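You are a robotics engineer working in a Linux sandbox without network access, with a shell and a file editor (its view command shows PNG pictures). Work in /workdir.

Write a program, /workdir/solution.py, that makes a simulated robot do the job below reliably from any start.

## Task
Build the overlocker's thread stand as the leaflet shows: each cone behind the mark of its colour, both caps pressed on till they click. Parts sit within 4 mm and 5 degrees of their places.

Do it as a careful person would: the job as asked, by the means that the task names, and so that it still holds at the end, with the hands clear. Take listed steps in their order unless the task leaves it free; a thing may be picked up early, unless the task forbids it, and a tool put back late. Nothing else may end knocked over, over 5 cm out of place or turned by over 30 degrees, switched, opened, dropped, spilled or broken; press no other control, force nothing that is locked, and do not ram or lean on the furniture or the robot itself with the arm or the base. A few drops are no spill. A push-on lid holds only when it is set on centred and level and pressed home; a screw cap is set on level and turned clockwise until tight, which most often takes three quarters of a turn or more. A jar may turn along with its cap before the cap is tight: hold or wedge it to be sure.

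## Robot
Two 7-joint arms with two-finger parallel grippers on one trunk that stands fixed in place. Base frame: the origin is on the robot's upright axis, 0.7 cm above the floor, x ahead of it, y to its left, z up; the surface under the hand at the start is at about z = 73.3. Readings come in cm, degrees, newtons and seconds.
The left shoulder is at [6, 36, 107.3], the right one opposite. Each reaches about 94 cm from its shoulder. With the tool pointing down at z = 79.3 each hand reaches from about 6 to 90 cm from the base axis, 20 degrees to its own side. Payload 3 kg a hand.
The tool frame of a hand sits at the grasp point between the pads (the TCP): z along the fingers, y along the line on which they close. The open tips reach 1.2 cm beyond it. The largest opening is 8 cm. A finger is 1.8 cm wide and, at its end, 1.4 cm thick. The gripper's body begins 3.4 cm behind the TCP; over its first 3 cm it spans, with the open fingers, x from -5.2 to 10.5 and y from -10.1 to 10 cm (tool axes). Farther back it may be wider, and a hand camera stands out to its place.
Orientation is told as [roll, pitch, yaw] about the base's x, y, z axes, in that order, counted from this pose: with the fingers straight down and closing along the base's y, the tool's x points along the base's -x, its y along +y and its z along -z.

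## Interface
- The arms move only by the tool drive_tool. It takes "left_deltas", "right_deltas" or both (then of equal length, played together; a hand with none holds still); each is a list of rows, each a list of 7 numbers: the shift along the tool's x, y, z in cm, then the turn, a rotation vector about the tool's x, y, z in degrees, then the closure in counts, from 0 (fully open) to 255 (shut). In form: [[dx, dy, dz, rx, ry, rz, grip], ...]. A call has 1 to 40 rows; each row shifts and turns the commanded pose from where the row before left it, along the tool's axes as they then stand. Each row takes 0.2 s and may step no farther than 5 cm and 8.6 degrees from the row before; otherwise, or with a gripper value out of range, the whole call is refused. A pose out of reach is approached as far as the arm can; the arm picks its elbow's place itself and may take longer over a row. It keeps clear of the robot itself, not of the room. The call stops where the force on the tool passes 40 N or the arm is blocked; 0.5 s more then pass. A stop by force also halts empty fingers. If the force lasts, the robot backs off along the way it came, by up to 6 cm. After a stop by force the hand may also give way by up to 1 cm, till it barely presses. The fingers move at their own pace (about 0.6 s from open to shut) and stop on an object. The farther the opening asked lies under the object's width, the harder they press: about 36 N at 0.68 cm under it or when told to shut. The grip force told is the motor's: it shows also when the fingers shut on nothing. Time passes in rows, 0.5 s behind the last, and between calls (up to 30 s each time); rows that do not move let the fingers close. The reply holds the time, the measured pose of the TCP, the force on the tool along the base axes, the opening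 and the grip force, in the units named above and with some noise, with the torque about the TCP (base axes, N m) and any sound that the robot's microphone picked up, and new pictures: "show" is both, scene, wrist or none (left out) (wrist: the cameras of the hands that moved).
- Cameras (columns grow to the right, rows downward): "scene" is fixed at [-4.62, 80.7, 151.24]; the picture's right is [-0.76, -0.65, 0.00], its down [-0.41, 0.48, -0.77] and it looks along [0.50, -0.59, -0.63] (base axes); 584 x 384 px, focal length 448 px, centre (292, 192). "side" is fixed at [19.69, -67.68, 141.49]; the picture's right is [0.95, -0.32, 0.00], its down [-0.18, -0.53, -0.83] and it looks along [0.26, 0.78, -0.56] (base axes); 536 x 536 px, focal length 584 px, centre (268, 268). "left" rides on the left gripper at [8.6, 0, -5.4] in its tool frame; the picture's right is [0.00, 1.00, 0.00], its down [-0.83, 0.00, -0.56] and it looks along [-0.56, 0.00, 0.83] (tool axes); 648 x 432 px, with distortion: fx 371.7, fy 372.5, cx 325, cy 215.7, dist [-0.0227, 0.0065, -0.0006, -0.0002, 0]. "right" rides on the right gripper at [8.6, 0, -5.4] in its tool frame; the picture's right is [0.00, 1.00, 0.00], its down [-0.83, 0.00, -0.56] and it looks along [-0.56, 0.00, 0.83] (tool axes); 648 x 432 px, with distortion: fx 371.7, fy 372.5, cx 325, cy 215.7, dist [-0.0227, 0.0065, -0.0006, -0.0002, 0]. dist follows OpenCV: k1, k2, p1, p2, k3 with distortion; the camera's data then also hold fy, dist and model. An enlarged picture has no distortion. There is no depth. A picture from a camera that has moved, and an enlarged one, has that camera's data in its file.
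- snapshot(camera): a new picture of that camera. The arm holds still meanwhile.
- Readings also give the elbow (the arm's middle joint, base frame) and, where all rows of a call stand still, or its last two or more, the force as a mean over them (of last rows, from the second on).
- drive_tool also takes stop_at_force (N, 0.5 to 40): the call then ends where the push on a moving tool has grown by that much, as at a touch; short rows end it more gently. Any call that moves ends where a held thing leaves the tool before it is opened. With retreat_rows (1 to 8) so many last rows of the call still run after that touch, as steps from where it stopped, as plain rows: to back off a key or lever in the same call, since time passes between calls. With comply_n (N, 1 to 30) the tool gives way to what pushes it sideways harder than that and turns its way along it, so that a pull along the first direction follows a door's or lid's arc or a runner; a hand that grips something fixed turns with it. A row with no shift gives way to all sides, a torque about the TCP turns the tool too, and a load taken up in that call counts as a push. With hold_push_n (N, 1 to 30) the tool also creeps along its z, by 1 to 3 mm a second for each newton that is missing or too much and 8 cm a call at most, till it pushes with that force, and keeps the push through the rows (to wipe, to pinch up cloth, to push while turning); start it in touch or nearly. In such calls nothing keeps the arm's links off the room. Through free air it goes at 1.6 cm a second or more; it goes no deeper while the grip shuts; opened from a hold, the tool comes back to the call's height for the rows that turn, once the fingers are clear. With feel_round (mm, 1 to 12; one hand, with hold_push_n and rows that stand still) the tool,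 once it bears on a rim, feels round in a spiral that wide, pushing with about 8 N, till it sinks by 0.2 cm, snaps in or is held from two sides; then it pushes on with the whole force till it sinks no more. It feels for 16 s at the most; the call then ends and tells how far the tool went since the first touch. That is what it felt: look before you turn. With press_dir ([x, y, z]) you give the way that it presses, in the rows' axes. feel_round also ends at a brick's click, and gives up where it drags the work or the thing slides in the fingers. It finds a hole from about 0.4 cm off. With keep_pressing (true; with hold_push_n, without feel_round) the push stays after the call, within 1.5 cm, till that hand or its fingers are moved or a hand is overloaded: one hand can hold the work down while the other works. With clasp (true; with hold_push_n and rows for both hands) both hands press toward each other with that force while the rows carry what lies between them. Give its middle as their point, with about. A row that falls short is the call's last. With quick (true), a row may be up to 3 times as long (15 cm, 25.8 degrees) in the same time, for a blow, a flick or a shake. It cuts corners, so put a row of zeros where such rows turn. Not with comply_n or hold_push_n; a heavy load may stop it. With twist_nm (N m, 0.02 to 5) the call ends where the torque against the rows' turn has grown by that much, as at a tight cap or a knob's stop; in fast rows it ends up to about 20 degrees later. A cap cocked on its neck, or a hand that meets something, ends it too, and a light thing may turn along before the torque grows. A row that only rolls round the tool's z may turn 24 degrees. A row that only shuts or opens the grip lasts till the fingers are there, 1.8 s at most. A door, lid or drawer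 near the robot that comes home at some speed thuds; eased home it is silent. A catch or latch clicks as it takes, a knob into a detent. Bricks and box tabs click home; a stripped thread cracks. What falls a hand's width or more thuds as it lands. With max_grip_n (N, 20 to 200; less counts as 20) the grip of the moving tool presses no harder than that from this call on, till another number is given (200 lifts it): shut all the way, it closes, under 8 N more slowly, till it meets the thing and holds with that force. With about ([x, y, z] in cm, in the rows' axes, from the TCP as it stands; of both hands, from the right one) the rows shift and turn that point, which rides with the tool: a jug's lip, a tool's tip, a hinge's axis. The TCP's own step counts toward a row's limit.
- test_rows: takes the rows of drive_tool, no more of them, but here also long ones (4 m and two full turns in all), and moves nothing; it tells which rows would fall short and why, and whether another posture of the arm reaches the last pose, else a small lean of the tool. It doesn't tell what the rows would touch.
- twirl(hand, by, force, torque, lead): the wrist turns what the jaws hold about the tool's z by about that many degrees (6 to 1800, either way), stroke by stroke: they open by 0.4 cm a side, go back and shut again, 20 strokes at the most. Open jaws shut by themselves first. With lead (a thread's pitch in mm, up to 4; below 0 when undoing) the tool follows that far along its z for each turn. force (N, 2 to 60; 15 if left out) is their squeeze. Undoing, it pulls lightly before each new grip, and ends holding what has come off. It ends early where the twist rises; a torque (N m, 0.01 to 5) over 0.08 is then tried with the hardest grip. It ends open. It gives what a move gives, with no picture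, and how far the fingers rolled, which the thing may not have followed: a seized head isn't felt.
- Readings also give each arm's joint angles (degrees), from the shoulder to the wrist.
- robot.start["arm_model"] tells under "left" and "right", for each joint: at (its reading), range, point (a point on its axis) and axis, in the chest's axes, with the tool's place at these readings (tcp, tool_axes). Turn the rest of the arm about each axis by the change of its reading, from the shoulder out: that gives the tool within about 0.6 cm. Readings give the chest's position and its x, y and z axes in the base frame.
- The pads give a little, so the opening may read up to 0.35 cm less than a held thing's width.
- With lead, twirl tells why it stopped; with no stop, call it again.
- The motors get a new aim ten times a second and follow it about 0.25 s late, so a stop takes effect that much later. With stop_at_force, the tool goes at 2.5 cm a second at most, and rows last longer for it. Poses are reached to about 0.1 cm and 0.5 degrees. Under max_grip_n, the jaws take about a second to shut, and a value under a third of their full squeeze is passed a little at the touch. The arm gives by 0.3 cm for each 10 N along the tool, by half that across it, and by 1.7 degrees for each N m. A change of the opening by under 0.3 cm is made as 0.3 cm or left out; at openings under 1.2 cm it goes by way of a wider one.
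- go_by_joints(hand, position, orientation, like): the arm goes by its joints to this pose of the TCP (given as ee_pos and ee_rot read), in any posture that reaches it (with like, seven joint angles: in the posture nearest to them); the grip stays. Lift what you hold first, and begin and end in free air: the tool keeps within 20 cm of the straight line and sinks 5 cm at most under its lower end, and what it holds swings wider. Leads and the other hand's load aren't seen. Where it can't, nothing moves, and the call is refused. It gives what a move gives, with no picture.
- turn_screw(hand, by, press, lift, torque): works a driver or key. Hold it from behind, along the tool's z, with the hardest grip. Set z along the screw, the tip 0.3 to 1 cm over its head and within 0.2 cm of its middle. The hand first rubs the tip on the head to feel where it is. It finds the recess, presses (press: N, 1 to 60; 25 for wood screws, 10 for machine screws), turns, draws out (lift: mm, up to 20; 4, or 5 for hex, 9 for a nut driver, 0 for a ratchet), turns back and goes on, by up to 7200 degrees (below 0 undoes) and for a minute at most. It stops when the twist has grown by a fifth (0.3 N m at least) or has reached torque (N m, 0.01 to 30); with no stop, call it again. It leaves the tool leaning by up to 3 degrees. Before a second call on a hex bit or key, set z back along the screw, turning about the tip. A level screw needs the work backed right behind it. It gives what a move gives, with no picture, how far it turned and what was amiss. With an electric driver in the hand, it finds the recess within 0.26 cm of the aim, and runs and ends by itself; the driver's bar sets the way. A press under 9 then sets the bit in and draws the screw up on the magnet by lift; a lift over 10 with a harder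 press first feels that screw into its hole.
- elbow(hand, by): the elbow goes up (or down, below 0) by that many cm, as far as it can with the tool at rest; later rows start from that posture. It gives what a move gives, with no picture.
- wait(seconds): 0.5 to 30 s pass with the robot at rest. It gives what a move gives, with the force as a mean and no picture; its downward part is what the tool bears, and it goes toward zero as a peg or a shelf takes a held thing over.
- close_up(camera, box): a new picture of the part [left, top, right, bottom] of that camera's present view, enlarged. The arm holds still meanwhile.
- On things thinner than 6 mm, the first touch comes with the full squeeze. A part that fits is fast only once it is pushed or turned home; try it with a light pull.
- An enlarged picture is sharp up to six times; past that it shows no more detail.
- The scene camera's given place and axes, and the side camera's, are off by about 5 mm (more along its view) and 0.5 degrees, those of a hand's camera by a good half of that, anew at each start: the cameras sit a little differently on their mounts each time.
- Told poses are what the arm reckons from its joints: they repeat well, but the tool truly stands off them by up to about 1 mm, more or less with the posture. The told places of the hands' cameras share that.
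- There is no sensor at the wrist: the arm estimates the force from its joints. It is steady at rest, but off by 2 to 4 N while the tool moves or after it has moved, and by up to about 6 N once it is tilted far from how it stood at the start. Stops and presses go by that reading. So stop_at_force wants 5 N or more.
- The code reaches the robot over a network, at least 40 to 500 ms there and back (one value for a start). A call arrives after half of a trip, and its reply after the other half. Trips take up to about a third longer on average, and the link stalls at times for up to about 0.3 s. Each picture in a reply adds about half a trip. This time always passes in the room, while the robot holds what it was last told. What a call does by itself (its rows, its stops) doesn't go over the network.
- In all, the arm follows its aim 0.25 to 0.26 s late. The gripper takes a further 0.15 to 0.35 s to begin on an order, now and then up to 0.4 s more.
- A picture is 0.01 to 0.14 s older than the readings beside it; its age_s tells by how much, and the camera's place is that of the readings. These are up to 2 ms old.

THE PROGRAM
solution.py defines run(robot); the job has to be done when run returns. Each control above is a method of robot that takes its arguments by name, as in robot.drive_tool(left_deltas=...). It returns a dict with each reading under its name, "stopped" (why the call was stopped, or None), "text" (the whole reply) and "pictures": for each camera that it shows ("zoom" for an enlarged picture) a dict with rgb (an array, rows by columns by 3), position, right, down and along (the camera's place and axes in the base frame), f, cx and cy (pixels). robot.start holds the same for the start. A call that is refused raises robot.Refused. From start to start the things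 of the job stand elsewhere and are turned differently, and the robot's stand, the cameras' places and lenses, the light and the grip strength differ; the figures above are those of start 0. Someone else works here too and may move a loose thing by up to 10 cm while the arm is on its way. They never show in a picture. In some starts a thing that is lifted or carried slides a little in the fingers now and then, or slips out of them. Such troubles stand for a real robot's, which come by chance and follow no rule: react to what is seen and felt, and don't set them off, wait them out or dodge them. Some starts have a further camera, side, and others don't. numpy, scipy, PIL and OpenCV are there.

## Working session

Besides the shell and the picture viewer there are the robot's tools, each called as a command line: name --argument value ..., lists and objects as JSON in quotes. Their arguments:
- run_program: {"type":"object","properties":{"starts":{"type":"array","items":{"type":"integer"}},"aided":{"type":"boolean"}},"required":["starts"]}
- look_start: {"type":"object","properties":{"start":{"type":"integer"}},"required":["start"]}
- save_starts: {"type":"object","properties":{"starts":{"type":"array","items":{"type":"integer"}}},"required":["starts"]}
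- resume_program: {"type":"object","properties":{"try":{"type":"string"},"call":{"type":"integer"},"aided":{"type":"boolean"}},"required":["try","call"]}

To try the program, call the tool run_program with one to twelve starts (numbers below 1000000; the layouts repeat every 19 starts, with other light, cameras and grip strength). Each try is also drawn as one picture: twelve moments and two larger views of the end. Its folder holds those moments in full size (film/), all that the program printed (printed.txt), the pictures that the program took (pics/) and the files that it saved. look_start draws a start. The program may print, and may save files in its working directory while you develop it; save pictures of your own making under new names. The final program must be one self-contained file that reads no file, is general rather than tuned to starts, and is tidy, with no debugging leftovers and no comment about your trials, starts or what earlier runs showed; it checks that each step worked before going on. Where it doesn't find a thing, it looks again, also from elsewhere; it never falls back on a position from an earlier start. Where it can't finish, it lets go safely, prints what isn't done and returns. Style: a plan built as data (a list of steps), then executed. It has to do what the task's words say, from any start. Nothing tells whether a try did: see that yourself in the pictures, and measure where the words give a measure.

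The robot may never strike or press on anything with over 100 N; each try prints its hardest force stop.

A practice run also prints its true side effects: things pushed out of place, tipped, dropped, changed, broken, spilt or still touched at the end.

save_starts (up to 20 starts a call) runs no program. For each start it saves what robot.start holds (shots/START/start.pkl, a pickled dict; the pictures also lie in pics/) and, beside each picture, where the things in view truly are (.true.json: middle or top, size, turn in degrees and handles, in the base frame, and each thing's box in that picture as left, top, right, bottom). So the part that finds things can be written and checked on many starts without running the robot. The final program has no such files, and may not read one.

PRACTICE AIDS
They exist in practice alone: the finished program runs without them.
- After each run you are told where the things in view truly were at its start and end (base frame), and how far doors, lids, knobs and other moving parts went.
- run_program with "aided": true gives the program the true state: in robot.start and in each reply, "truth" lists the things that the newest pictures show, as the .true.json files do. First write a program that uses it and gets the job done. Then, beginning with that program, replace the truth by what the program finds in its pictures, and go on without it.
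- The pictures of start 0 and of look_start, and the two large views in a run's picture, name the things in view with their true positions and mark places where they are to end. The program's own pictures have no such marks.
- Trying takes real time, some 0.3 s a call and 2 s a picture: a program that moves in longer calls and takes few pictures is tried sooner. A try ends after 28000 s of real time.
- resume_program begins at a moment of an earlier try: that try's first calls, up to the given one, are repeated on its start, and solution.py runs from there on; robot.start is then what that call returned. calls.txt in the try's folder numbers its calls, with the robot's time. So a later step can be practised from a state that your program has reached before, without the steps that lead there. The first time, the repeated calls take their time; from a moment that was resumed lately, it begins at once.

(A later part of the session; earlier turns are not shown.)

```bash
cd /workdir && cat src/0_head.py src/1_geometry.py src/3_things.py
```

```text
"""Builds the overlocker's thread stand: dishes, adapters, cones, masts, guide rail, caps.

The hand cameras are calibrated on the stand's coloured marks. Parts are found by colour and
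measured by fitting their outlines: on the table, in the fingers and on their seats.
Units are cm, degrees and newtons.
"""
import copy
import itertools
from collections import Counter
from contextlib import suppress
from dataclasses import dataclass, replace

import cv2
import numpy as np
from numpy.linalg import norm
from scipy.optimize import least_squares
from scipy.spatial import cKDTree
from scipy.spatial.transform import Rotation

# ---------------------------------------------------------------- geometry

UP = np.array([0.0, 0.0, 1.0])
TOOL_DOWN = np.diag([-1.0, 1.0, -1.0])


def unit(v):
    return v / np.maximum(norm(v, axis=-1, keepdims=True), 1e-12)


def turn(vector_deg):
    return Rotation.from_rotvec(vector_deg, degrees=True).as_matrix()


def turn_of(matrix):
    return Rotation.from_matrix(matrix).as_rotvec(degrees=True)


def tool_axes(roll, pitch, yaw):
    return Rotation.from_euler("xyz", [roll, pitch, yaw], degrees=True).as_matrix() @ TOOL_DOWN


def angle_between(a, b):
    return float(np.degrees(np.arctan2(norm(np.cross(a, b)), np.dot(a, b))))


def swing(a, b):
    """The shortest turn that takes direction a to direction b."""
    return turn(unit(np.cross(a, np.add(b, [1e-9, 2e-9, 3e-9]))) * angle_between(a, b))


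class Pose:
    """A place p and axes R."""

    def __init__(self, p=(0, 0, 0), R=None):
        self.p = np.array(p, float)
        self.R = np.eye(3) if R is None else np.asarray(R, float)

    def __call__(self, points):
        return np.asarray(points, float) @ self.R.T + self.p

    def __mul__(self, other):
        return Pose(self(other.p), self.R @ other.R)

    def inverse(self):
        return Pose(-self.R.T @ self.p, self.R.T)

    def shifted(self, by):
        return Pose(self.p + by, self.R)

    def at_height(self, z):
        return Pose([*self.p[:2], z], self.R)

    def turned(self, R, about):
        return Pose(about + R @ (self.p - about), R @ self.R)

    @property
    def axis(self):
        return self.R[:, 2]

    @property
    def heading(self):
        return float(np.degrees(np.arctan2(self.R[1, 0], self.R[0, 0])))


def level(p, heading=0.0):
    return Pose(p, turn([0, 0, heading]))


def grid(*ranges):
    return np.array(list(itertools.product(*ranges)), float)


def span(half, step):
    n = int(np.ceil(half / step))
    return np.linspace(-half, half, 2 * n + 1)


def ring(radius, z, n=48, centre=(0, 0)):
    a = np.arange(n) * 2 * np.pi / n
    return np.c_[centre[0] + radius * np.cos(a), centre[1] + radius * np.sin(a), np.full(n, z)]


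def rectangle(centre, half_a, half_b):
    """Points round a rectangle, at most 1 cm apart."""
    a, b = np.array(half_a, float), np.array(half_b, float)
    corners = np.array(centre, float) + np.array([a + b, b - a, -a - b, a - b, a + b])
    return np.concatenate([np.linspace(p, q, int(np.ceil(norm(q - p))), endpoint=False)
                           for p, q in zip(corners, corners[1:])])


# ---------------------------------------------------------------- the things

# The stand's frame: origin on the plate between the middle pins, x away from the marks.
PLATE_THICKNESS = 1.4
PIN_Y, PIN_HEIGHT = (11.4, 3.8, -3.8, -11.4), 8.6
SOCKET_Y, SOCKET_HEIGHT = (17.2, -17.2), 3.8
MARK_X, MARK_COLOURS = -4.2, ("yellow", "green", "red", "blue")
DISH_FLOOR = 0.4
MAST_SHOULDER, MAST_LENGTH = 16.5, 18.6
BLOCK_SIZE, BLOCK_HOLES_Y, BLOCK_FLOOR = (3.6, 11.0, 3.4), (3.2, -3.2), 0.4
RAIL_SIZE, RAIL_REST_HEIGHT = (2.0, 37.0, 1.0), 1.2
LEAFLET_SIZE, LEAFLET_LEAN = (42.0, 29.7), Pose(R=turn([0, 25, 0]))


def rings(*profile):
    return np.concatenate([ring(radius, z) for radius, z in profile])


def box_loops(size):
    """The faces of a box that stands on the origin."""
    half = np.diag(size) / 2
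    return [(rectangle(half[2] + sign * half[k], half[k - 1], half[k - 2]), sign * np.eye(3)[k])
            for k in range(3) for sign in (1, -1)]


STAND = Shape(loops=[(rectangle([MARK_X, y, 0.03], [0.8, 0, 0], [0, 2.2, 0]), UP) for y in PIN_Y]
              + [(ring(0.7, SOCKET_HEIGHT, centre=(0, y)), UP) for y in SOCKET_Y])
PAD_OUTLINE = np.array([(0.7, 5.02, 1.12), (0.7, 3.99, 1.12), (0.25, 4.01, 1.19), (0, 4.1, 1.21),
                        (-0.25, 4.02, 1.25), (-0.7, 4.03, 1.13), (-0.87, 3.99, 0.6), (-0.87, 4.15, 0.34),
                        (-0.87, 4.01, 0.12), (-0.87, 4.01, -0.51), (-0.87, 4.84, -0.53), (0.87, 4.84, -0.53),
                        (0.87, 4.96, -0.52), (0.87, 4.97, 0.86)])
OPEN_PADS = Shape(loops=[(PAD_OUTLINE * [1, sign, 1], np.eye(3)[0]) for sign in (1, -1)])
BLOCK = Shape(loops=box_loops(BLOCK_SIZE))
LEAFLET = Shape([LEAFLET_LEAN(box_loops((0, *LEAFLET_SIZE))[0][0])])


@dataclass(frozen=True, eq=False)
class Kind:
    """A sort of part. Its frame has the origin in the middle of its foot and z upward."""
    name: str
    shape: Shape
    radius: float
    height: float
    areas: tuple        # of its patch of colour in a picture
    widths: tuple       # between the pads
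    hold_at: tuple      # the TCP's height over its foot as it stands, lies or stands on its head
    tilts: tuple        # the tilts at which it can be let go on the table, the best first

    @property
    def slack(self):
        """How far it can slide down in the fingers and still be held."""
        return max(self.height - self.hold_at[0], 0)


DISH = Kind("dish",
            Shape([rings((2.6, 0), (2.7, 0.1), (2.7, 1.2))],
                  [(ring(2.7, 1.2), UP), (ring(2.45, 1.2), UP), (ring(0.45, DISH_FLOOR), 0.45 * UP),
                   (ring(2.6, 0), -UP), (ring(0.45, 0), -UP)]),
            radius=2.7, height=1.2, areas=(6, 45), widths=(4.8, 5.7), hold_at=(1.4, 0.9, 0.6),
            tilts=(0, 20, 45, 70, 97))
ADAPTER = Kind("adapter",
               Shape([rings((1.65, 0), (1.36, 2.92), (1.19, 3.2))],
                     [(ring(1.19, 3.2), UP), (ring(0.44, 3.2), UP), (ring(0.44, 0), -UP), (ring(1.63, 0), -UP)]),
               radius=1.6, height=3.2, areas=(1.5, 20), widths=(2.2, 3.4), hold_at=(2.8, 2.0, 1.0),
               tilts=(0, 12, 24, 96, 110))
CONE = Kind("cone",
            Shape([rings((2.3, 0.62), (2.7, 1.33), (2.18, 9.16), (1.9, 9.68))],
                  [(ring(1.9, 9.68), UP), (ring(1.03, 10.5), UP), (ring(0.74, 10.5), UP), (ring(2.07, 0), -UP)]),
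            radius=2.7, height=10.5, areas=(7, 110), widths=(4.0, 5.6), hold_at=(8.0, 8.0, 2.4),
            tilts=(0, 8, 94))
MAST = Kind("mast",
            Shape([rings((0.6, 0), (0.6, MAST_SHOULDER)), rings((0.4, MAST_SHOULDER), (0.4, 18.35), (0.2, MAST_LENGTH))],
                  [(ring(0.6, MAST_SHOULDER), UP), (ring(0.2, MAST_LENGTH), UP)]),
            radius=0.6, height=MAST_LENGTH, areas=(6, 30), widths=(0.7, 1.5), hold_at=(15.7, 10.5, 10.5),
            tilts=(90,))
# A lying mast mirrors the table in its flanks; only a core, a little over its axis, looks like steel.
MAST_CORE, MAST_CORE_RISE = Shape([piece * [0.7, 0.7, 1] for piece in MAST.shape.pieces]), 0.18
RAIL = Kind("rail",
            Shape(loops=box_loops(RAIL_SIZE) + [(ring(0.5, z, 24, (0, y)), (2 * z - 1) * UP)
                                                for y in PIN_Y + SOCKET_Y for z in (0, 1)]),
            radius=1.0, height=1.0, areas=(12, 160), widths=(0.6, 2.4), hold_at=(1.38, 0.5, 0.5),
            tilts=(0, 25, 48))
CAP = Kind("cap",
           Shape([rings((0.95, 0), (1.0, 0.06), (1.0, 1.6), (0.42, 2.03))],
                 [(ring(1.0, 1.6), ring(0.62, 0.78)), (ring(0.96, 0), -UP), (ring(0.43, 0), -UP)]),
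           radius=1.0, height=2.0, areas=(1.2, 9), widths=(1.5, 2.3), hold_at=(1.45, 1.1, 0.6),
           tilts=(0, 12, 24, 90, 104))


@dataclass(eq=False)
class Part:
    kind: Kind
    colour: str
    pose: Pose
    score: float = 1.0

    @property
    def centre(self):
        return self.pose(UP * self.kind.height / 2)

    @property
    def tilt(self):
        return angle_between(self.pose.axis, UP)

    @property
    def sort(self):
        return self.kind, self.colour

    def moved(self, by):
        return replace(self, pose=by * self.pose)

    def flipped(self):
        return replace(self, pose=self.pose.turned(turn(self.pose.R[:, 1] * 180), self.centre))
```

```bash
cd /workdir && cat src/5_arm.py src/6_room.py src/7_plan.py
```

```text
# ---------------------------------------------------------------- the arms

FULL_OPENING = 8.0
CAMERA = Pose([8.6, 0, -5.4], np.array([[0, 1, 0], [-0.8267, 0, -0.5626], [-0.5626, 0, 0.8267]]).T)
# Boxes in the tool's frame, each as its lowest and its highest corner.
HAND_BOXES = np.array([((-2.2, -10.3, -7.0), (2.2, 10.3, -3.4)), ((-2.9, -10.3, -12.5), (2.9, 10.3, -7.0)),
                       ((-5.2, -2.5, -8.4), (-2.2, 2.5, -4.5)), ((7.2, -1.4, -8.3), (10.9, 1.4, -4.7)),
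                       ((2.2, -0.6, -10.0), (8.5, 0.6, -7.0)), ((-3.0, -9.3, -15.0), (3.0, 9.3, -11.0))])
FINGER_STEPS = [(0.3, 1.2, 1.6), (-0.7, 0.3, 1.95), (-1.6, -0.7, 2.3), (-3.4, -1.6, 2.65)]


class Trouble(Exception):
    """Something didn't go as it should; the step can be tried afresh."""


class Lost(Trouble):
    """A part has to be looked for; its pose is the last that is known."""

    def __init__(self, message, part):
        super().__init__(message)
        self.part = part


def hand_boxes(opening):
    fingers = [np.sort(np.array([(-0.95, opening / 2, top), (0.95, opening / 2 + thick, end)]) * [1, sign, 1], 0)
               for top, end, thick in FINGER_STEPS for sign in (1, -1)]
    return np.r_[fingers, HAND_BOXES]


def box_corners(boxes):
    return np.concatenate([grid(*np.transpose(box)) for box in boxes])


BODY_CORNERS = box_corners(HAND_BOXES)


def tips_depth(R, opening):
    """How far the fingers reach below the TCP with the tool's axes R."""
    tips = grid((-0.75, 0.75), np.outer((-1, 1), (opening / 2, opening / 2 + 1.1)).ravel(), [1.2])
    return -(tips @ R[2]).min()


def lean_and_yaw(R):
    lean = swing(-UP, R[:, 2])
    return turn_of(lean), Pose(R=lean.T @ R @ TOOL_DOWN).heading


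def wrapped(angle, middle=0.0):
    return (angle - middle + 180) % 360 - 180 + middle


class Linkage:
    """The joints of one arm: tells which poses it reaches, and where its wrist and forearm then are."""

    def __init__(self, model, chest, sign):
        self.sign = sign
        self.at, self.limits = np.array(model["at"], float), np.array(model["range"], float)
        self.points, self.axes = chest(model["point"]), unit(np.array(model["axis"])) @ chest.R.T
        self.tool = chest * Pose(model["tcp"], Rotation.from_matrix(np.transpose(model["tool_axes"])).as_matrix())
        self.shoulder = self.points[0]

    def forward(self, joints):
        R, shift = np.tile(np.eye(3), (len(joints), 1, 1)), np.zeros((len(joints), 3))
        points, axes = [], []
        for point, axis, change in zip(self.points, self.axes, (joints - self.at).T):
            points.append(R @ point + shift)
            axes.append(R @ axis)
            R = R @ turn(axis * change[:, None])
            shift = points[-1] - R @ point
        return R @ self.tool.p + shift, R @ self.tool.R, np.stack(points, 1), np.stack(axes, 1)

    def polar(self, pose):
        """The pose as bearing, distance and height from the shoulder, the wrist's twist and the lean."""
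        x, y, _ = pose.p - self.shoulder
        bearing = np.degrees(np.arctan2(y, x))
        lean, yaw = lean_and_yaw(pose.R)
        return np.r_[bearing, np.hypot(x, y), pose.p[2], wrapped(yaw - bearing, -45 * self.sign),
                     turn([0, 0, -bearing]) @ lean]

    def from_polar(self, polar):
        bearing, distance, z, twist = polar[:4]
        return level([*self.shoulder[:2], z], bearing) * Pose([distance, 0, 0], turn(polar[4:]) @ tool_axes(0, 0, twist))

    def sweep(self, start, end, step):
        """Poses from start to end, round the shoulder and within the wrist's range."""
        a, b = self.polar(start), self.polar(end)
        change = b - a
        way = norm([np.radians(change[0]) * max(a[1], b[1]), change[1], change[2]])
        n = int(max(way / step, (abs(change[0] + change[3]) + norm(change[4:])) / (1.8 * step))) + 1
        return [self.from_polar(polar) for polar in np.linspace(a, b, n + 1)[1:]]

    def solve(self, poses, like=None):
        """Joint angles for the poses, with the elbow up or as in like, and how strained each posture is."""
        places, turns = np.array([pose.p for pose in poses]), np.array([pose.R for pose in poses])
        if like is None:
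            polars = np.array([self.polar(pose) for pose in poses])
            joints = np.tile([0.0, 15, 0, 115, 0, 50, 0], (len(poses), 1))
            joints[:, 0], joints[:, 6] = -self.sign * polars[:, 0], self.sign * polars[:, 3]
        else:
            joints = np.tile(np.array(like, float), (len(poses), 1))
        swivel = joints[:, 2].copy()
        for _ in range(25):
            p, R, points, axes = self.forward(joints)
            miss = np.c_[places - p, 0.5 * turn_of(turns @ R.transpose(0, 2, 1)), 0.05 * (swivel - joints[:, 2])]
            slopes = np.concatenate([np.radians(np.cross(axes, p[:, None] - points)), 0.5 * axes,
                                     np.tile(0.05 * np.eye(7)[:, 2:3], (len(poses), 1, 1))], 2)
            step = np.linalg.solve(slopes @ slopes.transpose(0, 2, 1) + 0.002 * np.eye(7), slopes @ miss[..., None])[..., 0]
            step /= np.maximum(1, abs(step).max(1, keepdims=True) / 20)
            joints = np.clip(joints + step, self.limits[:, 0] + 3, self.limits[:, 1] - 3)
            joints[:, 3] = np.maximum(joints[:, 3], 36)
        room = np.minimum(joints - self.limits[:, 0], self.limits[:, 1] - joints).min(1)
        strain = (np.maximum(62 - joints[:, 3], 0) / 12) ** 2 + (np.maximum(14 - room, 0) / 7) ** 2 \
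            + (np.maximum(abs(joints[:, 4]) - 35, 0) / 30) ** 2 + (np.maximum(15 - joints[:, 5], 0) / 15) ** 2
        return joints, np.where(norm(miss[:, :6], axis=1) < 0.15, strain, np.inf)

    def balls(self, joints):
        """The centres and radii of balls that cover the wrist and the forearm."""
        p, R, points, axes = self.forward(joints)
        wrist, aside, tool_z = points[:, 4], -self.sign * axes[:, 5], R[:, :, 2]
        back = axes[:, 4] * np.sign(((points[:, 3] - wrist) * axes[:, 4]).sum(1, keepdims=True))
        balls = [(p - 13 * tool_z, 4.7), (p - 17 * tool_z, 4.7), (p - 22 * tool_z, 4.8), (p - 26 * tool_z, 4.8),
                 (wrist - aside, 5.0), (wrist + 4 * aside, 5.0), (wrist + 8 * aside, 5.2),
                 (wrist + 9 * aside + 7 * back, 3.5), (wrist + 8 * aside + 13 * back, 3.5),
                 (wrist + 3 * aside + 19 * back, 5.5), (wrist + 24 * back, 6.0), (wrist + 32 * back, 6.0)]
        return np.stack([centre for centre, _ in balls], 1), np.array([radius for _, radius in balls])


class Link:
    """Passes calls on to the robot and keeps its newest readings and what it has heard."""

    def __init__(self, robot):
        self.robot, self.readings = robot, robot.start
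        self.sounds = ""

    def call(self, name, **arguments):
        try:
            reply = getattr(self.robot, name)(**arguments)
        except self.robot.Refused as refusal:
            raise Trouble(f"{name} was refused: {refusal}") from refusal
        if "left_ee_pos" in reply:
            self.readings = reply
        self.sounds += str(reply.get("heard") or "")
        return reply


class Arm:
    def __init__(self, link, side):
        start = link.readings
        self.link, self.side, self.sign = link, side, 1 if side == "left" else -1
        chest = Pose(start["chest position"], np.transpose(start["chest axes"]))
        self.linkage = Linkage(start["arm_model"][side], chest, self.sign)
        self.parking = self.linkage.from_polar([55 * self.sign, 42, chest.p[2] + 5, -30 * self.sign, 0, 0, 0])
        self.mount, self.tint = Pose(), None    # the camera's errors of place and of colour
        self.stand = None                       # the stand's pose as this arm reckons it
        self.command = self.pose
        self.opening = FULL_OPENING
        self.held = None                        # a Part whose pose is given in the tool's frame

    def reading(self, name):
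        return self.link.readings[f"{self.side}_{name}"]

    @property
    def pose(self):
        return Pose(self.reading("ee_pos"), tool_axes(*self.reading("ee_rot")))

    @property
    def width(self):
        return self.reading("gripper_width")

    def rows_to(self, pose, step):
        """Rows that take the commanded pose there, rounded as the robot takes them."""
        closure = int(round(255 * (1 - self.opening / FULL_OPENING)))
        start = self.command
        way, twist = pose.p - start.p, turn_of(pose.R @ start.R.T)
        n = int(max(norm(way) / step, norm(twist) / 8.3)) + 1
        for k in range(1, n + 1):
            change = self.command.inverse() * Pose(start.p + way * k / n, turn(twist * k / n) @ start.R)
            shift, roll = np.round(change.p, 2), np.round(turn_of(change.R), 1)
            self.command = self.command * Pose(shift, turn(roll))
            yield [*shift.tolist(), *roll.tolist(), closure]

    def drive(self, legs, **options):
        """Goes through the legs: each a pose and the longest shift of a row on the way there."""
        rows = [row for pose, step in legs for row in self.rows_to(pose, step)]
        try:
            for first in range(0, len(rows), 40):
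                reply = self.link.call("drive_tool", **{f"{self.side}_deltas": rows[first:first + 40]}, **options)
                if reply["stopped"]:
                    break
        finally:
            lag = self.command.inverse() * self.pose
            self.command = Pose((self.pose if norm(lag.p) > 0.15 else self.command).p,
                                (self.pose if norm(turn_of(lag.R)) > 0.8 else self.command).R)
        if self.held:
            self.check_hold()
        return reply

    def move(self, legs):
        """A drive through free air."""
        stopped = self.drive(legs)["stopped"]
        if stopped:
            raise Trouble(f"the {self.side} arm was stopped: {stopped}")

    def settle(self, pose, within=0.05, step=1.0, point=(0, 0, 0)):
        """Goes to the pose, then shifts till that point of the tool's frame is in its place."""
        if norm(turn_of(pose.R @ self.pose.R.T)) > 0.6:
            self.move([(pose, step)] * 3)
        for _ in range(3):
            miss = pose(point) - self.pose(point)
            if norm(miss) < within:
                break
            self.move([(self.command.shifted(miss), step)] * 3)
        if norm(pose(point) - self.pose(point)) > within + 0.25 or norm(turn_of(pose.R @ self.pose.R.T)) > 2:
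            raise Trouble(f"the {self.side} arm doesn't get to its pose")

    def lower(self, stages, force, **options):
        """Goes straight down by stages, each a height and a row's length. True if it met something."""
        here, z = self.command, self.pose.p[2]
        legs = [(here.shifted(UP * (height - z)), step) for height, step in stages if height < z]
        return bool(legs and self.drive(legs, stop_at_force=force, **options)["stopped"])

    def rise(self, by, step=2.0):
        self.move([(self.command.shifted(UP * by), step)])

    def set_opening(self, opening):
        self.opening = float(np.clip(opening, 0, FULL_OPENING))
        return self.drive([(self.command, 1.0)] * 2)

    def check_hold(self):
        held, self.held = self.held, None
        if self.reading("finger_force") < 8:
            self.set_opening(0)
        if self.width < 0.4 * held.kind.widths[0]:
            raise Lost(f"the {held.kind.name} has slipped out of the fingers", held.moved(self.pose))
        self.held = held

    def view_of(self, picture):
        view = View(picture, self.pose, self.mount)
        slack = 0.08 if self.mount.p.any() else 0.7
        for box in hand_boxes(self.width)[:2 * len(FINGER_STEPS)]:
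            view.hide(self.pose(box_corners([box + [[-slack], [slack]]])))
        view.balance(self.tint)
        return view

    def look(self):
        return self.view_of(self.link.call("snapshot", camera=self.side)["pictures"][self.side])

    def look_closer(self, view, points):
        """An enlarged picture of these points, which lie in the present view."""
        pixels = np.clip(view.project(points), 0, view.size)
        middle = (pixels.min(0) + pixels.max(0)) / 2
        half = np.minimum(view.size * max(1 / 12, (np.ptp(pixels, axis=0) / view.size).max() / 2), view.size / 2)
        middle = np.clip(middle, half, view.size - half)
        box = [int(round(edge)) for edge in np.r_[middle - half, middle + half]]
        return self.view_of(self.link.call("close_up", camera=self.side, box=box)["pictures"]["zoom"])


# ---------------------------------------------------------------- the room


def column(radius, bottom, top, centre=(0, 0)):
    """Points on the side and the top of an upright cylinder."""
    levels = [(radius, z) for z in np.linspace(bottom, top, int((top - bottom) / 0.8) + 2)]
    levels += [(r, top) for r in np.arange(radius - 0.8, 0, -0.8)]
    return np.concatenate([ring(r, z, int(9 * r) + 3, centre) for r, z in levels])


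def slab(low, high, step=0.8):
    """Points on the top and round the foot of a box."""
    xs, ys = (np.linspace(a, b, int((b - a) / step) + 2) for a, b in zip(low[:2], high[:2]))
    return np.r_[grid(xs, ys, [high[2]]), grid(xs[[0, -1]], ys, [low[2]])]


def box_skin(size):
    return slab(np.multiply(size, [-0.5, -0.5, 0]), np.multiply(size, [0.5, 0.5, 1]))


SKINS = {kind: column(kind.radius, 0, kind.height) for kind in (DISH, ADAPTER, MAST, CAP)}
SKINS[CONE] = np.r_[column(2.7, 0, 4), column(2.5, 4, 7), column(2.3, 7, 9.7), column(1.1, 9.7, 10.5)]
SKINS[RAIL] = box_skin(RAIL_SIZE)
STAND_SKIN = np.concatenate([slab((-5.6, -18.8, -PLATE_THICKNESS), (3.6, 18.8, 0))]
                            + [column(0.4, 0, PIN_HEIGHT, (0, y)) for y in PIN_Y]
                            + [column(1.2, 0, SOCKET_HEIGHT, (0, y)) for y in SOCKET_Y])
LEAFLET_SKIN = LEAFLET_LEAN(grid([0], span(LEAFLET_SIZE[0] / 2 + 0.5, 1.2), np.linspace(0, LEAFLET_SIZE[1], 25)))
LEAFLET_PROP = np.concatenate([grid(np.arange(0.47 * z, 23 - 0.37 * z, 1.5), (-19, 19), [z]) for z in range(0, 27, 2)])


def box_distance(points, boxes):
    """The least distance between the points and the boxes; below 0 if a point lies in one."""
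    near = points[np.all((points > boxes[:, 0].min(0) - 4) & (points < boxes[:, 1].max(0) + 4), 1)]
    if not len(near):
        return 4.0
    gaps = np.maximum(boxes[:, :1] - near, near - boxes[:, 1:])
    return min(4.0, float((norm(np.maximum(gaps, 0), axis=2) + np.minimum(gaps.max(2), 0)).min()))


class Room:
    """What is known about the things on the table."""

    def __init__(self, stand, marks):
        self.stand, self.marks = stand, marks
        self.leaflet = self.block = None
        self.edges = np.array([[-40.0, -75.0], [50.0, 75.0]])     # of the table, in the stand's frame
        self.clutter = np.zeros((0, 3))
        self.loose, self.mounted = [], {}

    @property
    def table_z(self):
        return self.stand.p[2] - PLATE_THICKNESS

    def on_table(self, place):
        local = self.stand.inverse()(place)[..., :2]
        inside = np.all((local > self.edges[0]) & (local < self.edges[1]), -1)
        if self.leaflet is None:
            return inside
        behind = self.leaflet.inverse()(place)
        return inside & ((behind[..., 0] < 0) | (abs(behind[..., 1]) > LEAFLET_SIZE[0] / 2))

    def on_plate(self, place):
        x, y, _ = self.stand.inverse()(place)
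        return -5.6 < x < 3.6 and abs(y) < 18.8

    def on_bare_table(self, place):
        return self.on_table(place) and not self.on_plate(place)

    def floor_under(self, places):
        return self.stand.p[2] + 0.2 if any(map(self.on_plate, places)) else self.table_z

    def free_spots(self, near, shoulder, count=8):
        """Places on the table with room round them, near that place and within reach, and their costs."""
        low, high = self.edges + [[7], [-7]]
        spots = self.stand(grid(np.arange(low[0], 10, 2), np.arange(low[1], high[1], 2), [-PLATE_THICKNESS]))
        room = cKDTree(self.points()[:, :2]).query(spots[:, :2])[0]
        costs = norm(spots - near, axis=1) / 8 + np.maximum(9 - room, 0) ** 2 / 4 \
            + np.maximum(norm((spots - shoulder)[:, :2], axis=1) - 65, 0) / 4
        chosen = []
        for i in np.argsort(costs):
            if len(chosen) < count and all(norm(spots[i] - spots[j]) > 6 for j in chosen):
                chosen.append(i)
        return spots[chosen], costs[chosen]

    def parts(self, kind, colour):
        return [part for part in self.loose if part.sort == (kind, colour)]

    def leaflet_solids(self):
        return [] if self.leaflet is None else [self.leaflet(LEAFLET_SKIN)]

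    def known_parts(self):
        return self.loose + list(self.mounted.values())

    def part_solids(self, without=None):
        return [part.pose(SKINS[part.kind]) for part in self.known_parts() if part is not without]

    def unexplained(self, view):
        """The picture without all that is known to be there."""
        marks = [rectangle([MARK_X, y, 0], [1.0, 0, 0], [0, 2.4, 0]) for y in PIN_Y]
        sockets = [column(1.3, 0, SOCKET_HEIGHT, (0, y)) for y in SOCKET_Y]
        block = [] if self.block is None else [self.block(box_skin(BLOCK_SIZE))]
        return view.without(self.leaflet_solids() + self.part_solids() + block + list(map(self.stand, marks + sockets)))

    def read_fixtures(self, views):
        """Finds the table's edges, the leaflet, the masts' block and things that aren't part of the job."""
        local = grid(np.arange(-40, 50), np.arange(-75, 75), [-PLATE_THICKNESS])
        green = colour_map(views, ["table"], self.stand(local))
        patches = cv2.morphologyEx((green > 0.4).reshape(90, 150).astype(np.uint8), cv2.MORPH_OPEN, np.ones((4, 4)))
        top = local[patches.ravel() > 0, :2]
        if len(top):
            self.edges = np.array([top.min(0) - 1, top.max(0)])
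        self.leaflet = find_leaflet(views, self.stand, self.edges[1, 0]) or self.leaflet
        self.read_block(views, 0.0)

    def read_block(self, views, least_support):
        """Finds the block and returns the masts that stand in it."""
        block, score = find_bar(views, BLOCK, BLOCK_SIZE, "wood", [self.table_z], self.on_table)
        if score < 0.3:
            return []
        feet = [block * Pose([0, y, BLOCK_FLOOR]) for y in BLOCK_HOLES_Y]
        masts = [Part(MAST, "steel", foot) for foot in feet if fit_resting(views, MAST, foot, 0.3)[1] >= least_support]
        self.block, self.loose = block, [part for part in self.loose if part.kind is not MAST or part.tilt > 10] + masts
        return masts

    def read_clutter(self, views):
        places = self.stand(grid(*(np.arange(a, b) for a, b in self.edges.T), [0]))
        share = colour_map(views, ["red", "blue", "yellow"], places)
        known = np.concatenate([self.stand(STAND_SKIN)] + [[part.centre] for part in self.loose])
        strange = [place for place in places[(share > 0.7) & self.on_table(places)]
                   if norm((known - place)[:, :2], axis=1).min() > 8]
        self.clutter = np.reshape(strange, (-1, 3)) + 3.5 * UP

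    def read_parts(self, views, wanted):
        """Finds the rail and the round parts that stand upright; wanted tells how many of each."""
        views = [view.without(self.leaflet_solids()) for view in views]
        for (kind, colour), count in wanted.items():
            if kind is RAIL:
                floors = [self.table_z, self.table_z + RAIL_REST_HEIGHT]
                pose, score = find_bar(views, kind.shape, RAIL_SIZE, colour, floors, self.on_table)
                self.loose += [Part(kind, colour, pose, score)] * (score > 0.4)
            elif kind is not MAST:
                self.loose += find_upright(views, kind, colour, self.table_z, self.on_bare_table)[:count]

    def read_newcomers(self, view):
        """Notes round parts that this picture shows where none was; each replaces the nearest that is gone."""
        rest, noted = self.unexplained(view), False
        for kind, colour in dict.fromkeys(part.sort for part in self.loose if part.kind not in (MAST, RAIL)):
            for new in find_upright([rest], kind, colour, self.table_z, self.on_bare_table):
                gone = [part for part in self.parts(kind, colour) if norm(part.centre - new.centre) < 13
                        and min(colour_share(view, kind, colour, part.pose)) < 0.25]
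                if gone:
                    self.loose.remove(min(gone, key=lambda part: norm(part.centre - new.centre)))
                    self.loose.append(new)
                    noted = True
        return noted

    def worst_neighbour(self, part):
        """The loose round part that is most in the way of a hand that goes for this one, in a list."""
        near = [other for other in self.loose if other is not part and other.kind not in (MAST, RAIL)
                and norm(other.centre - part.centre) < 7 + other.kind.height]
        return sorted(near, key=lambda other: norm(other.centre - part.centre) - other.kind.height)[:1]

    def points(self, without=None):
        """Points on everything that the arms have to keep clear of."""
        clouds = [self.stand(STAND_SKIN), self.clutter] + self.part_solids(without)
        if self.leaflet is not None:
            clouds += [self.leaflet(LEAFLET_SKIN), self.leaflet(LEAFLET_PROP)]
        if self.block is not None:
            clouds.append(self.block(box_skin(BLOCK_SIZE)))
        return np.concatenate(clouds)

    def clearance(self, arm, poses, joints, opening, points, held=None):
        """The least distance from the arm, and from what it holds, to the room at these poses."""
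        boxes, least = hand_boxes(opening), 4.0
        centres, radii = arm.linkage.balls(joints)
        to_stand = self.stand.inverse()
        for pose, balls in zip(poses, centres):
            body = pose(BODY_CORNERS)
            high = points[points[:, 2] > (balls[:, 2] - radii).min() - 4]
            least = min(least, box_distance(pose.inverse()(points), boxes),
                        (norm(high[:, None] - balls, axis=2) - radii).min(initial=9) - 0.5,
                        body[:, 2].min() - self.table_z, (balls[:, 2] - radii).min() - self.table_z - 0.5,
                        self.edges[1, 0] - max(to_stand(body)[:, 0].max(), (to_stand(balls)[:, 0] + radii).max()))
            if held:
                skin = SKINS[held.kind]
                least = min(least, box_distance((pose * held.pose).inverse()(points),
                                                np.array([[skin.min(0) - UP * held.kind.slack, skin.max(0)]])))
            if least < 0:
                break
        return least


# ---------------------------------------------------------------- the plan

@dataclass(frozen=True)
class Step:
    """One part to be set on. Places are in the stand's frame."""
    name: str
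    kind: Kind
    colour: str
    y: float
    seat: float         # the height of its foot when it is home
    entry: float        # the height of its foot when it meets its pin or socket
    finish: str         # "slide": let it slide home, "set": lower it till it rests, "click": press it home

    @property
    def depth(self):
        return self.entry - self.seat

    @property
    def sort(self):
        return self.kind, self.colour


def make_plan(marks):
    sides = list(zip(("left", "right"), SOCKET_Y))
    return ([Step(f"dish on pin {n}", DISH, "black", y, 0.0, PIN_HEIGHT, "slide") for n, y in enumerate(PIN_Y, 1)]
            + [Step(f"adapter on pin {n}", ADAPTER, "white", y, DISH_FLOOR, PIN_HEIGHT, "slide")
               for n, y in enumerate(PIN_Y, 1)]
            + [Step(f"{colour} cone", CONE, colour, y, DISH_FLOOR, PIN_HEIGHT, "set") for colour, y in zip(marks, PIN_Y)]
            + [Step(f"{side} mast", MAST, "steel", y, 0.0, SOCKET_HEIGHT, "set") for side, y in sides]
            + [Step("guide rail", RAIL, "cream", 0.0, MAST_SHOULDER, MAST_LENGTH, "set")]
            + [Step(f"{side} cap", CAP, "orange", y, MAST_SHOULDER + RAIL.height, MAST_LENGTH, "click")
               for side, y in sides])
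```

```bash
cd /workdir && sed -n 1,310p src/8_job.py
```

```text
# ---------------------------------------------------------------- doing it

HOVER = 6.0                 # the hand takes its last look at a part from so far above its grasp
ROUTE_GAP = 2.2
SHOVE = 5.5
TOUCH_FORCE = 9.0
ATTEMPTS = 10
MAST_SUPPORT = 0.35         # the share of its edges that shows where a mast stands
PITCHES = (0, 12, -12, 24, -24, 34, -34, 42, 50)
# Where to aim after a miss: along the camera's line of sight first, which it judges least well.
AIM_OFFSETS = [(0, 0, 0), (0, 0, 0), (0.2, 0, 0), (-0.2, 0, 0), (0, 0.15, 0), (0, -0.15, 0), (0.4, 0, 0), (-0.4, 0, 0)]


@dataclass(eq=False)
class Grasp:
    arm: Arm
    part: Part
    tool: Pose
    opening: float
    cost: float


def upright_frame(tool):
    """A level frame at the TCP, with y along the line on which the fingers close."""
    return level(tool.p, lean_and_yaw(tool.R)[1])


class Builder:
    def __init__(self, robot):
        self.link = Link(robot)
        self.arms = [Arm(self.link, side) for side in ("left", "right")]
        self.room = None

    # ------------------------------------------------------------ getting about

    def clear_heights(self, arm, line):
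        """For each pose of the line, the least height at which the arm and its load are clear of the room."""
        room, points = self.room, self.room.points()
        lowest = 4 - (Pose(R=arm.pose.R) * arm.held.pose)(SKINS[arm.held.kind])[:, 2].min() if arm.held else 16
        heights, gaps = np.zeros(len(line)), np.full(len(line), -np.inf)
        for z in room.table_z + np.arange(lowest, 50, 2.0):
            blocked = np.flatnonzero(gaps < ROUTE_GAP)
            if not len(blocked):
                break
            poses = [line[i].at_height(z) for i in blocked]
            for i, pose, joints in zip(blocked, poses, arm.linkage.solve(poses)[0]):
                gap = room.clearance(arm, [pose], joints[None], arm.width, points, arm.held)
                if gap > gaps[i] or gaps[i] < 0:
                    heights[i], gaps[i] = z, gap
        return heights

    def travel(self, arm, goal):
        """Goes up, across and down to the goal; a load is carried slowly and no higher than it has to be."""
        for other in self.arms:
            if other is not arm and goal is not arm.parking and norm(other.pose.p - other.parking.p) > 3:
                self.travel(other, other.parking)
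        step = 2.0 if arm.held else 4.5
        route = line = [arm.command] + arm.linkage.sweep(arm.command, goal, step)
        if self.room is not None:
            heights = self.clear_heights(arm, line)
            if arm.held:
                route = [pose.at_height(heights[max(i - 1, 0):i + 3].max())
                         for i in range(len(line) - 1) for pose in line[i:i + 2]]
                route = route[:1] + [b for a, b in zip(route, route[1:]) if a.R is not b.R or a.p[2] != b.p[2]]
            else:
                route = [pose.at_height(max(pose.p[2], heights.max())) for pose in line]
        arm.move([(pose, step + 0.3) for pose in route[:1] + route + route[-1:] + [goal, goal]])

    def cheapest(self, arm, poses, costs, rises, opening, points, least_gap=0.25, shifts=()):
        """The pose of least cost among those from which the arm can rise and shift so far, clear of the room."""
        stacks = [[pose.shifted(by) for by in (*shifts, *np.outer(rises, UP))] for pose in poses]
        joints, strain = arm.linkage.solve([pose for stack in stacks for pose in stack])
        joints, costs = joints.reshape(len(poses), -1, 7), costs + strain.reshape(len(poses), -1).max(1)
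        best, best_cost = None, np.inf
        for i in np.argsort(costs):
            if costs[i] >= best_cost:
                break
            gap = self.room.clearance(arm, stacks[i], joints[i], opening, points)
            cost = costs[i] + 2 * max(least_gap + 1.2 - gap, 0) ** 2
            if gap > least_gap and cost < best_cost:
                best, best_cost = poses[i], cost
        return best, best_cost

    def look_at(self, arms, point, distance, pitch, yaw):
        """A picture of the point from about that distance and direction, or None if no arm gets there."""
        changes, points = grid((0, 6, -6), span(30, 10), span(40, 20)), self.room.points()
        costs, poses = abs(changes) @ [0.1, 0.06, 0.03], []
        around = points[points[:, 2] > point[2] + 3] - point
        for n, (farther, steeper, turned) in enumerate(changes):
            R = tool_axes(0, pitch + steeper, yaw + turned)
            poses.append(Pose(point - R @ CAMERA([0, -0.1 * distance, distance + farther]), R))
            in_the_way = norm(np.cross(around, unit(poses[-1](CAMERA.p) - point)), axis=1) < 1.5
            costs[n] += min(max(in_the_way.sum() - 30, 0) / 20, 3)
        options = [(*self.cheapest(arm, poses, costs + (norm(arm.pose.p - arm.parking.p) < 3), [0], FULL_OPENING,
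                                   points, 2.5), arm) for arm in arms]
        pose, _, arm = min(options, key=lambda option: option[1])
        if pose is None:
            return None
        self.travel(arm, pose)
        return arm.look()

    # ------------------------------------------------------------ looking round

    def find_the_stand(self):
        chest_z = self.arms[0].linkage.shoulder[2]
        for x, y in ((58, 15), (55, -5), (60, 35), (45, 15), (55, -25), (45, -10)):
            arm = self.arms[0 if y > 0 else 1]
            self.travel(arm, Pose([x, y, chest_z + 9], tool_axes(0, 20, 0)))
            view = arm.look()
            stand, marks = find_stand(view, view.pose.p[2] - 50)
            if stand is not None:
                return Room(stand, marks)
        raise Trouble("the stand is nowhere to be seen")

    def overview(self, arm):
        """Pictures of this arm's half of the table, from high up."""
        stand = self.room.stand
        for x, y in ((-10, 8), (12, 8), (16, 40), (-10, 40)):
            view = self.look_at([arm], stand([x, arm.sign * y, 0]), 50, 25, stand.heading)
            if view is not None:
                yield view

    def calibrate_camera(self, arm, views):
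        """Corrects the camera's mount and colours; returns all its pictures so corrected."""
        stand = self.room.stand
        sights = [(28, -5, -10), (28, 25, -30), (28, 5, 55), (28, 5, -100), (34, 15, 20), (34, 15, -60), (24, 10, 0)]
        for n, (distance, pitch, yaw) in enumerate(sights, 1):
            view = self.look_at([arm], stand([-2, 0, 0]), distance, pitch, stand.heading + arm.sign * yaw)
            views = views + [view] * (view is not None)
            pose, mount = calibrate(stand, views) if n >= 4 else (None, None)
            if pose is not None:
                arm.stand, arm.mount = pose, mount
                arm.tint = np.median([view.balance() for view in views], 0)
                for view in views:
                    view.pose = view.told * mount
                    view.balance(arm.tint)
                return views
        raise Trouble(f"the {arm.side} camera doesn't get a clear sight of the stand")

    def survey(self):
        """Finds the stand and the parts, and returns the plan."""
        room = self.room = self.find_the_stand()
        left, right = self.arms
        left_views, right_views = list(self.overview(left)), list(self.overview(right))
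        room.read_fixtures(left_views + right_views)
        views = self.calibrate_camera(right, right_views) + self.calibrate_camera(left, left_views)
        room.stand = level((left.stand.p + right.stand.p) / 2, (left.stand.heading + right.stand.heading) / 2)
        plan = make_plan(room.marks)
        wanted = Counter(step.sort for step in plan)
        room.read_fixtures(views)
        room.read_parts(views, wanted)
        for (kind, colour), count in wanted.items():
            while len(room.parts(kind, colour)) < count and self.look_for(kind, colour):
                pass
        room.read_clutter(views)
        return plan

    def views_round(self, point, distance):
        views = [self.look_at(self.arms, point, distance, pitch, self.room.stand.heading + yaw)
                 for pitch, yaw in ((5, 60), (45, 0), (5, -60))]
        return list(filter(None, views))

    def examine(self, kind, colour, view, blob):
        """Measures what shows as this blob from more sides. Returns it if it is such a part, and a new one."""
        views = self.views_round(view.on_level(blob.mean(0), self.room.table_z + 2), 34 if kind in (MAST, RAIL) else 24)
        part = fit_any_way([view] + views, kind, colour, blob, self.room.table_z)
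        if part and all(norm(part.centre - other.centre) > 0.8 for other in self.room.known_parts() if other.kind is kind):
            return part
        return None

    def look_for(self, kind, colour, near=None):
        """Looks for one more part of that sort, lying any way: near that place first, then all over."""
        room = self.room
        if kind is MAST and room.block is not None:
            known = len(room.parts(kind, colour))
            masts = room.read_block(self.views_round(room.block(UP * 6), 36), MAST_SUPPORT)
            if len(room.parts(kind, colour)) > known:
                return masts[0]
        sights = [] if near is None else [(36, 30, 0), (48, 15, 70), (48, 15, -70)]
        nearby = (self.look_at(self.arms, np.r_[near[:2], room.table_z], distance, pitch, room.stand.heading + yaw)
                  for distance, pitch, yaw in sights)
        passed = []
        for view in filter(None, itertools.chain(nearby, *map(self.overview, self.arms))):
            blobs = room.unexplained(view).blobs(colour, room.table_z + 2, kind.areas[0], 2 * kind.areas[1])
            spots = [view.on_level(blob.mean(0), room.table_z + 2) for blob in blobs]
            odds = [len(blob) / (1 if near is None else 4 + norm((spot - near)[:2])) ** 2 for blob, spot in zip(blobs, spots)]
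            for _, blob, spot in sorted(zip(odds, blobs, spots), key=lambda option: -option[0]):
                if not room.on_table(spot) or sum(norm(spot - other) < 3 for other in passed) >= 2:
                    continue
                passed.append(spot)
                part = self.examine(kind, colour, view, blob)
                if part is not None:
                    room.loose.append(part)
                    return part
        return None

    # ------------------------------------------------------------ choosing a grasp

    @staticmethod
    def release_rise(step, grip):
        """How far over its seat a part is let go, so that the palm stays clear of the pins."""
        if step.finish != "slide":
            return 0.0
        palm = grip.inverse()(grid((-2.2, 2.2), [0], [-3.4]))[:, 2].min()
        return max(0.0, PIN_HEIGHT + 0.45 - palm - step.seat)

    def choose_seat_pose(self, arm, step, grip, without=None):
        """The tool's best pose with a part, gripped like this, upright on its seat, and its cost."""
        headings = (0, 180) if step.kind is RAIL else range(0, 360, 15)
        poses = [arm.stand * level([0, step.y, step.seat], heading) * grip.inverse() for heading in headings]
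        askew = np.array([wrapped(lean_and_yaw(pose.R)[1] - arm.stand.heading) for pose in poses])
        rises = np.linspace(self.release_rise(step, grip), step.depth + 3 + step.kind.slack, 4)
        return self.cheapest(arm, poses, (askew / 60) ** 2 * (step.kind is not RAIL), rises,
                             step.kind.widths[1] + 0.7, self.room.points(without), 0.1)

    def grasp_poses(self, part, pitch, opening):
        """The ways to take the part across its axis with the tool pitched like this, and their costs."""
        kind, pose = part.kind, part.pose
        hold = np.interp(part.tilt, (10, 90, 170), kind.hold_at)
        if kind is RAIL:
            across = min(pose.R[:, 0], pose.axis, key=lambda side: abs(side[2]))
            ways = [(pose([0, y, hold]), sign * across, abs(y) / 2) for y in span(9, 0.75) for sign in (1, -1)]
        else:
            first = unit(np.cross(pose.axis, UP) + [1e-9, 0, 0])
            sides = [turn(pose.axis * angle) @ first for angle in range(0, 360, 10)]
            shifts = span(4, 1) if kind is MAST and part.tilt > 30 else [0]
            ways = [(pose(UP * (hold + shift)), side, 8 * abs(side[2]) + abs(shift) / 2)
                    for side in sides if abs(side[2]) < 0.4 for shift in shifts]
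        poses, costs = [], []
        for point, side, cost in ways:
            down = unit(side[2] * side - UP)
            R = np.c_[np.cross(side, down), side, down] @ turn([0, pitch, 0])
            floor = self.room.floor_under(point + np.outer((-0.5, 0.5), side * (opening + 2)))
            z = max(point[2], floor + tips_depth(R, opening) + 0.17)
            poses.append(Pose(point, R).at_height(z))
            gap = box_distance((poses[-1].inverse() * pose)(SKINS[kind]), HAND_BOXES)
            cost += angle_between(-R[:, 2], pose.axis) / 15 + 3 * max(0.8 - gap, 0)
            costs.append(cost if z < point[2] + 1.2 and gap > 0.15 else np.inf)
        return poses, np.array(costs)

    def choose_grasp(self, parts, step=None):
        """The easiest way to take one of the parts; with a step, such that the same arm can set it on."""
        best = None
        for spare, pitch, arm in itertools.product((1.5, 0.7), PITCHES, self.arms):
            seat_cost = None
            for part in parts:
                cost = 4 * max(0.7 - part.score, 0) - self.room.stand.inverse()(part.centre)[1] / 10 + 6 * (1.5 - spare)
                opening = 2 * part.kind.radius + spare
                poses, costs = self.grasp_poses(part, pitch, opening)
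                if cost + costs.min() + (seat_cost or 0) >= (best.cost if best else np.inf):
                    continue
                twists = np.array([arm.linkage.polar(pose)[3] for pose in poses])
                tool, grasp_cost = self.cheapest(arm, poses, costs + (twists / 150) ** 2, (0, 2, 4, HOVER, 12),
                                                 opening, self.room.points(part), spare / 6)
                if tool is None:
                    continue
                if step and (seat_cost is None or part.kind is MAST):
                    _, seat_cost = self.choose_seat_pose(arm, step, tool.inverse() * part.pose, part)
                cost += grasp_cost + (seat_cost or 0)
                if cost < (best.cost if best else np.inf):
                    best = Grasp(arm, part, tool, opening, cost)
        return best

    # ------------------------------------------------------------ taking a part and putting it down

    @staticmethod
    def measure_resting(view, part):
        """The pose of a loose part from near by, or None if it isn't where it was."""
        kind = part.kind
        if kind is RAIL:
            frame = level([*view.tool.p[:2], part.pose.p[2]], Pose(R=part.pose.R[:, [1, 2, 0]]).heading)
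            changes = grid(span(0.7, 0.08), span(0.7, 0.08), [0], [0], [0], span(1, 0.5))
            pose, _ = search(kind.shape, [view], part.pose, frame, changes, 0.08)
            pose, support = refine(kind.shape, [view], pose, frame, (0.5, 0.5, 0.1, 0, 0, 1))
        else:
            pose, support = fit_resting([view], kind, part.pose, 0.7)
            other_way = Part(*part.sort, *fit_resting([view], kind, part.flipped().pose, 0.7))
            if part.tilt < 6 and other_way.score > support + 0.1 and \
                    evidence(kind.shape, [view], other_way) > evidence(kind.shape, [view], replace(part, pose=pose)):
                return None
            if kind is not MAST and colour_share(view, kind, part.colour, pose)[0] < 0.25:
                support -= 0.3
        return pose if support > (0.32 if kind in (MAST, RAIL) else 0.42) else None

    def take(self, grasp):
        arm, part = grasp.arm, grasp.part
        kind = part.kind
        self.travel(arm, grasp.tool.shifted(UP * HOVER))
        view = arm.look()
        pose = self.measure_resting(view, part)
        if pose is not None and self.room.read_newcomers(view):
            raise Trouble(f"something near the {kind.name} has been moved")
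        self.room.loose.remove(part)
        if pose is None:
            raise Lost(f"the {kind.name} isn't where it was", part)
        tool = pose * part.pose.inverse() * grasp.tool
        arm.opening = grasp.opening
        arm.settle(tool.shifted(UP * (kind.slack + 2)), 0.1, 2.0)
        if arm.lower([(tool.p[2], 0.5)], TOUCH_FORCE) and arm.pose.p[2] > tool.p[2] + 0.3:
            raise Lost(f"the hand met something on its way down to the {kind.name}", part)
        arm.set_opening(0)
        if not kind.widths[0] < arm.width < kind.widths[1]:
            arm.set_opening(grasp.opening)
            raise Lost(f"the fingers didn't close on the {kind.name}", part)
        grip = arm.pose.inverse() * pose
        if kind is not RAIL:
            grip.p[1] = 0.0
        arm.held = Part(kind, part.colour, grip)
        arm.rise(3.5, 0.7)
```

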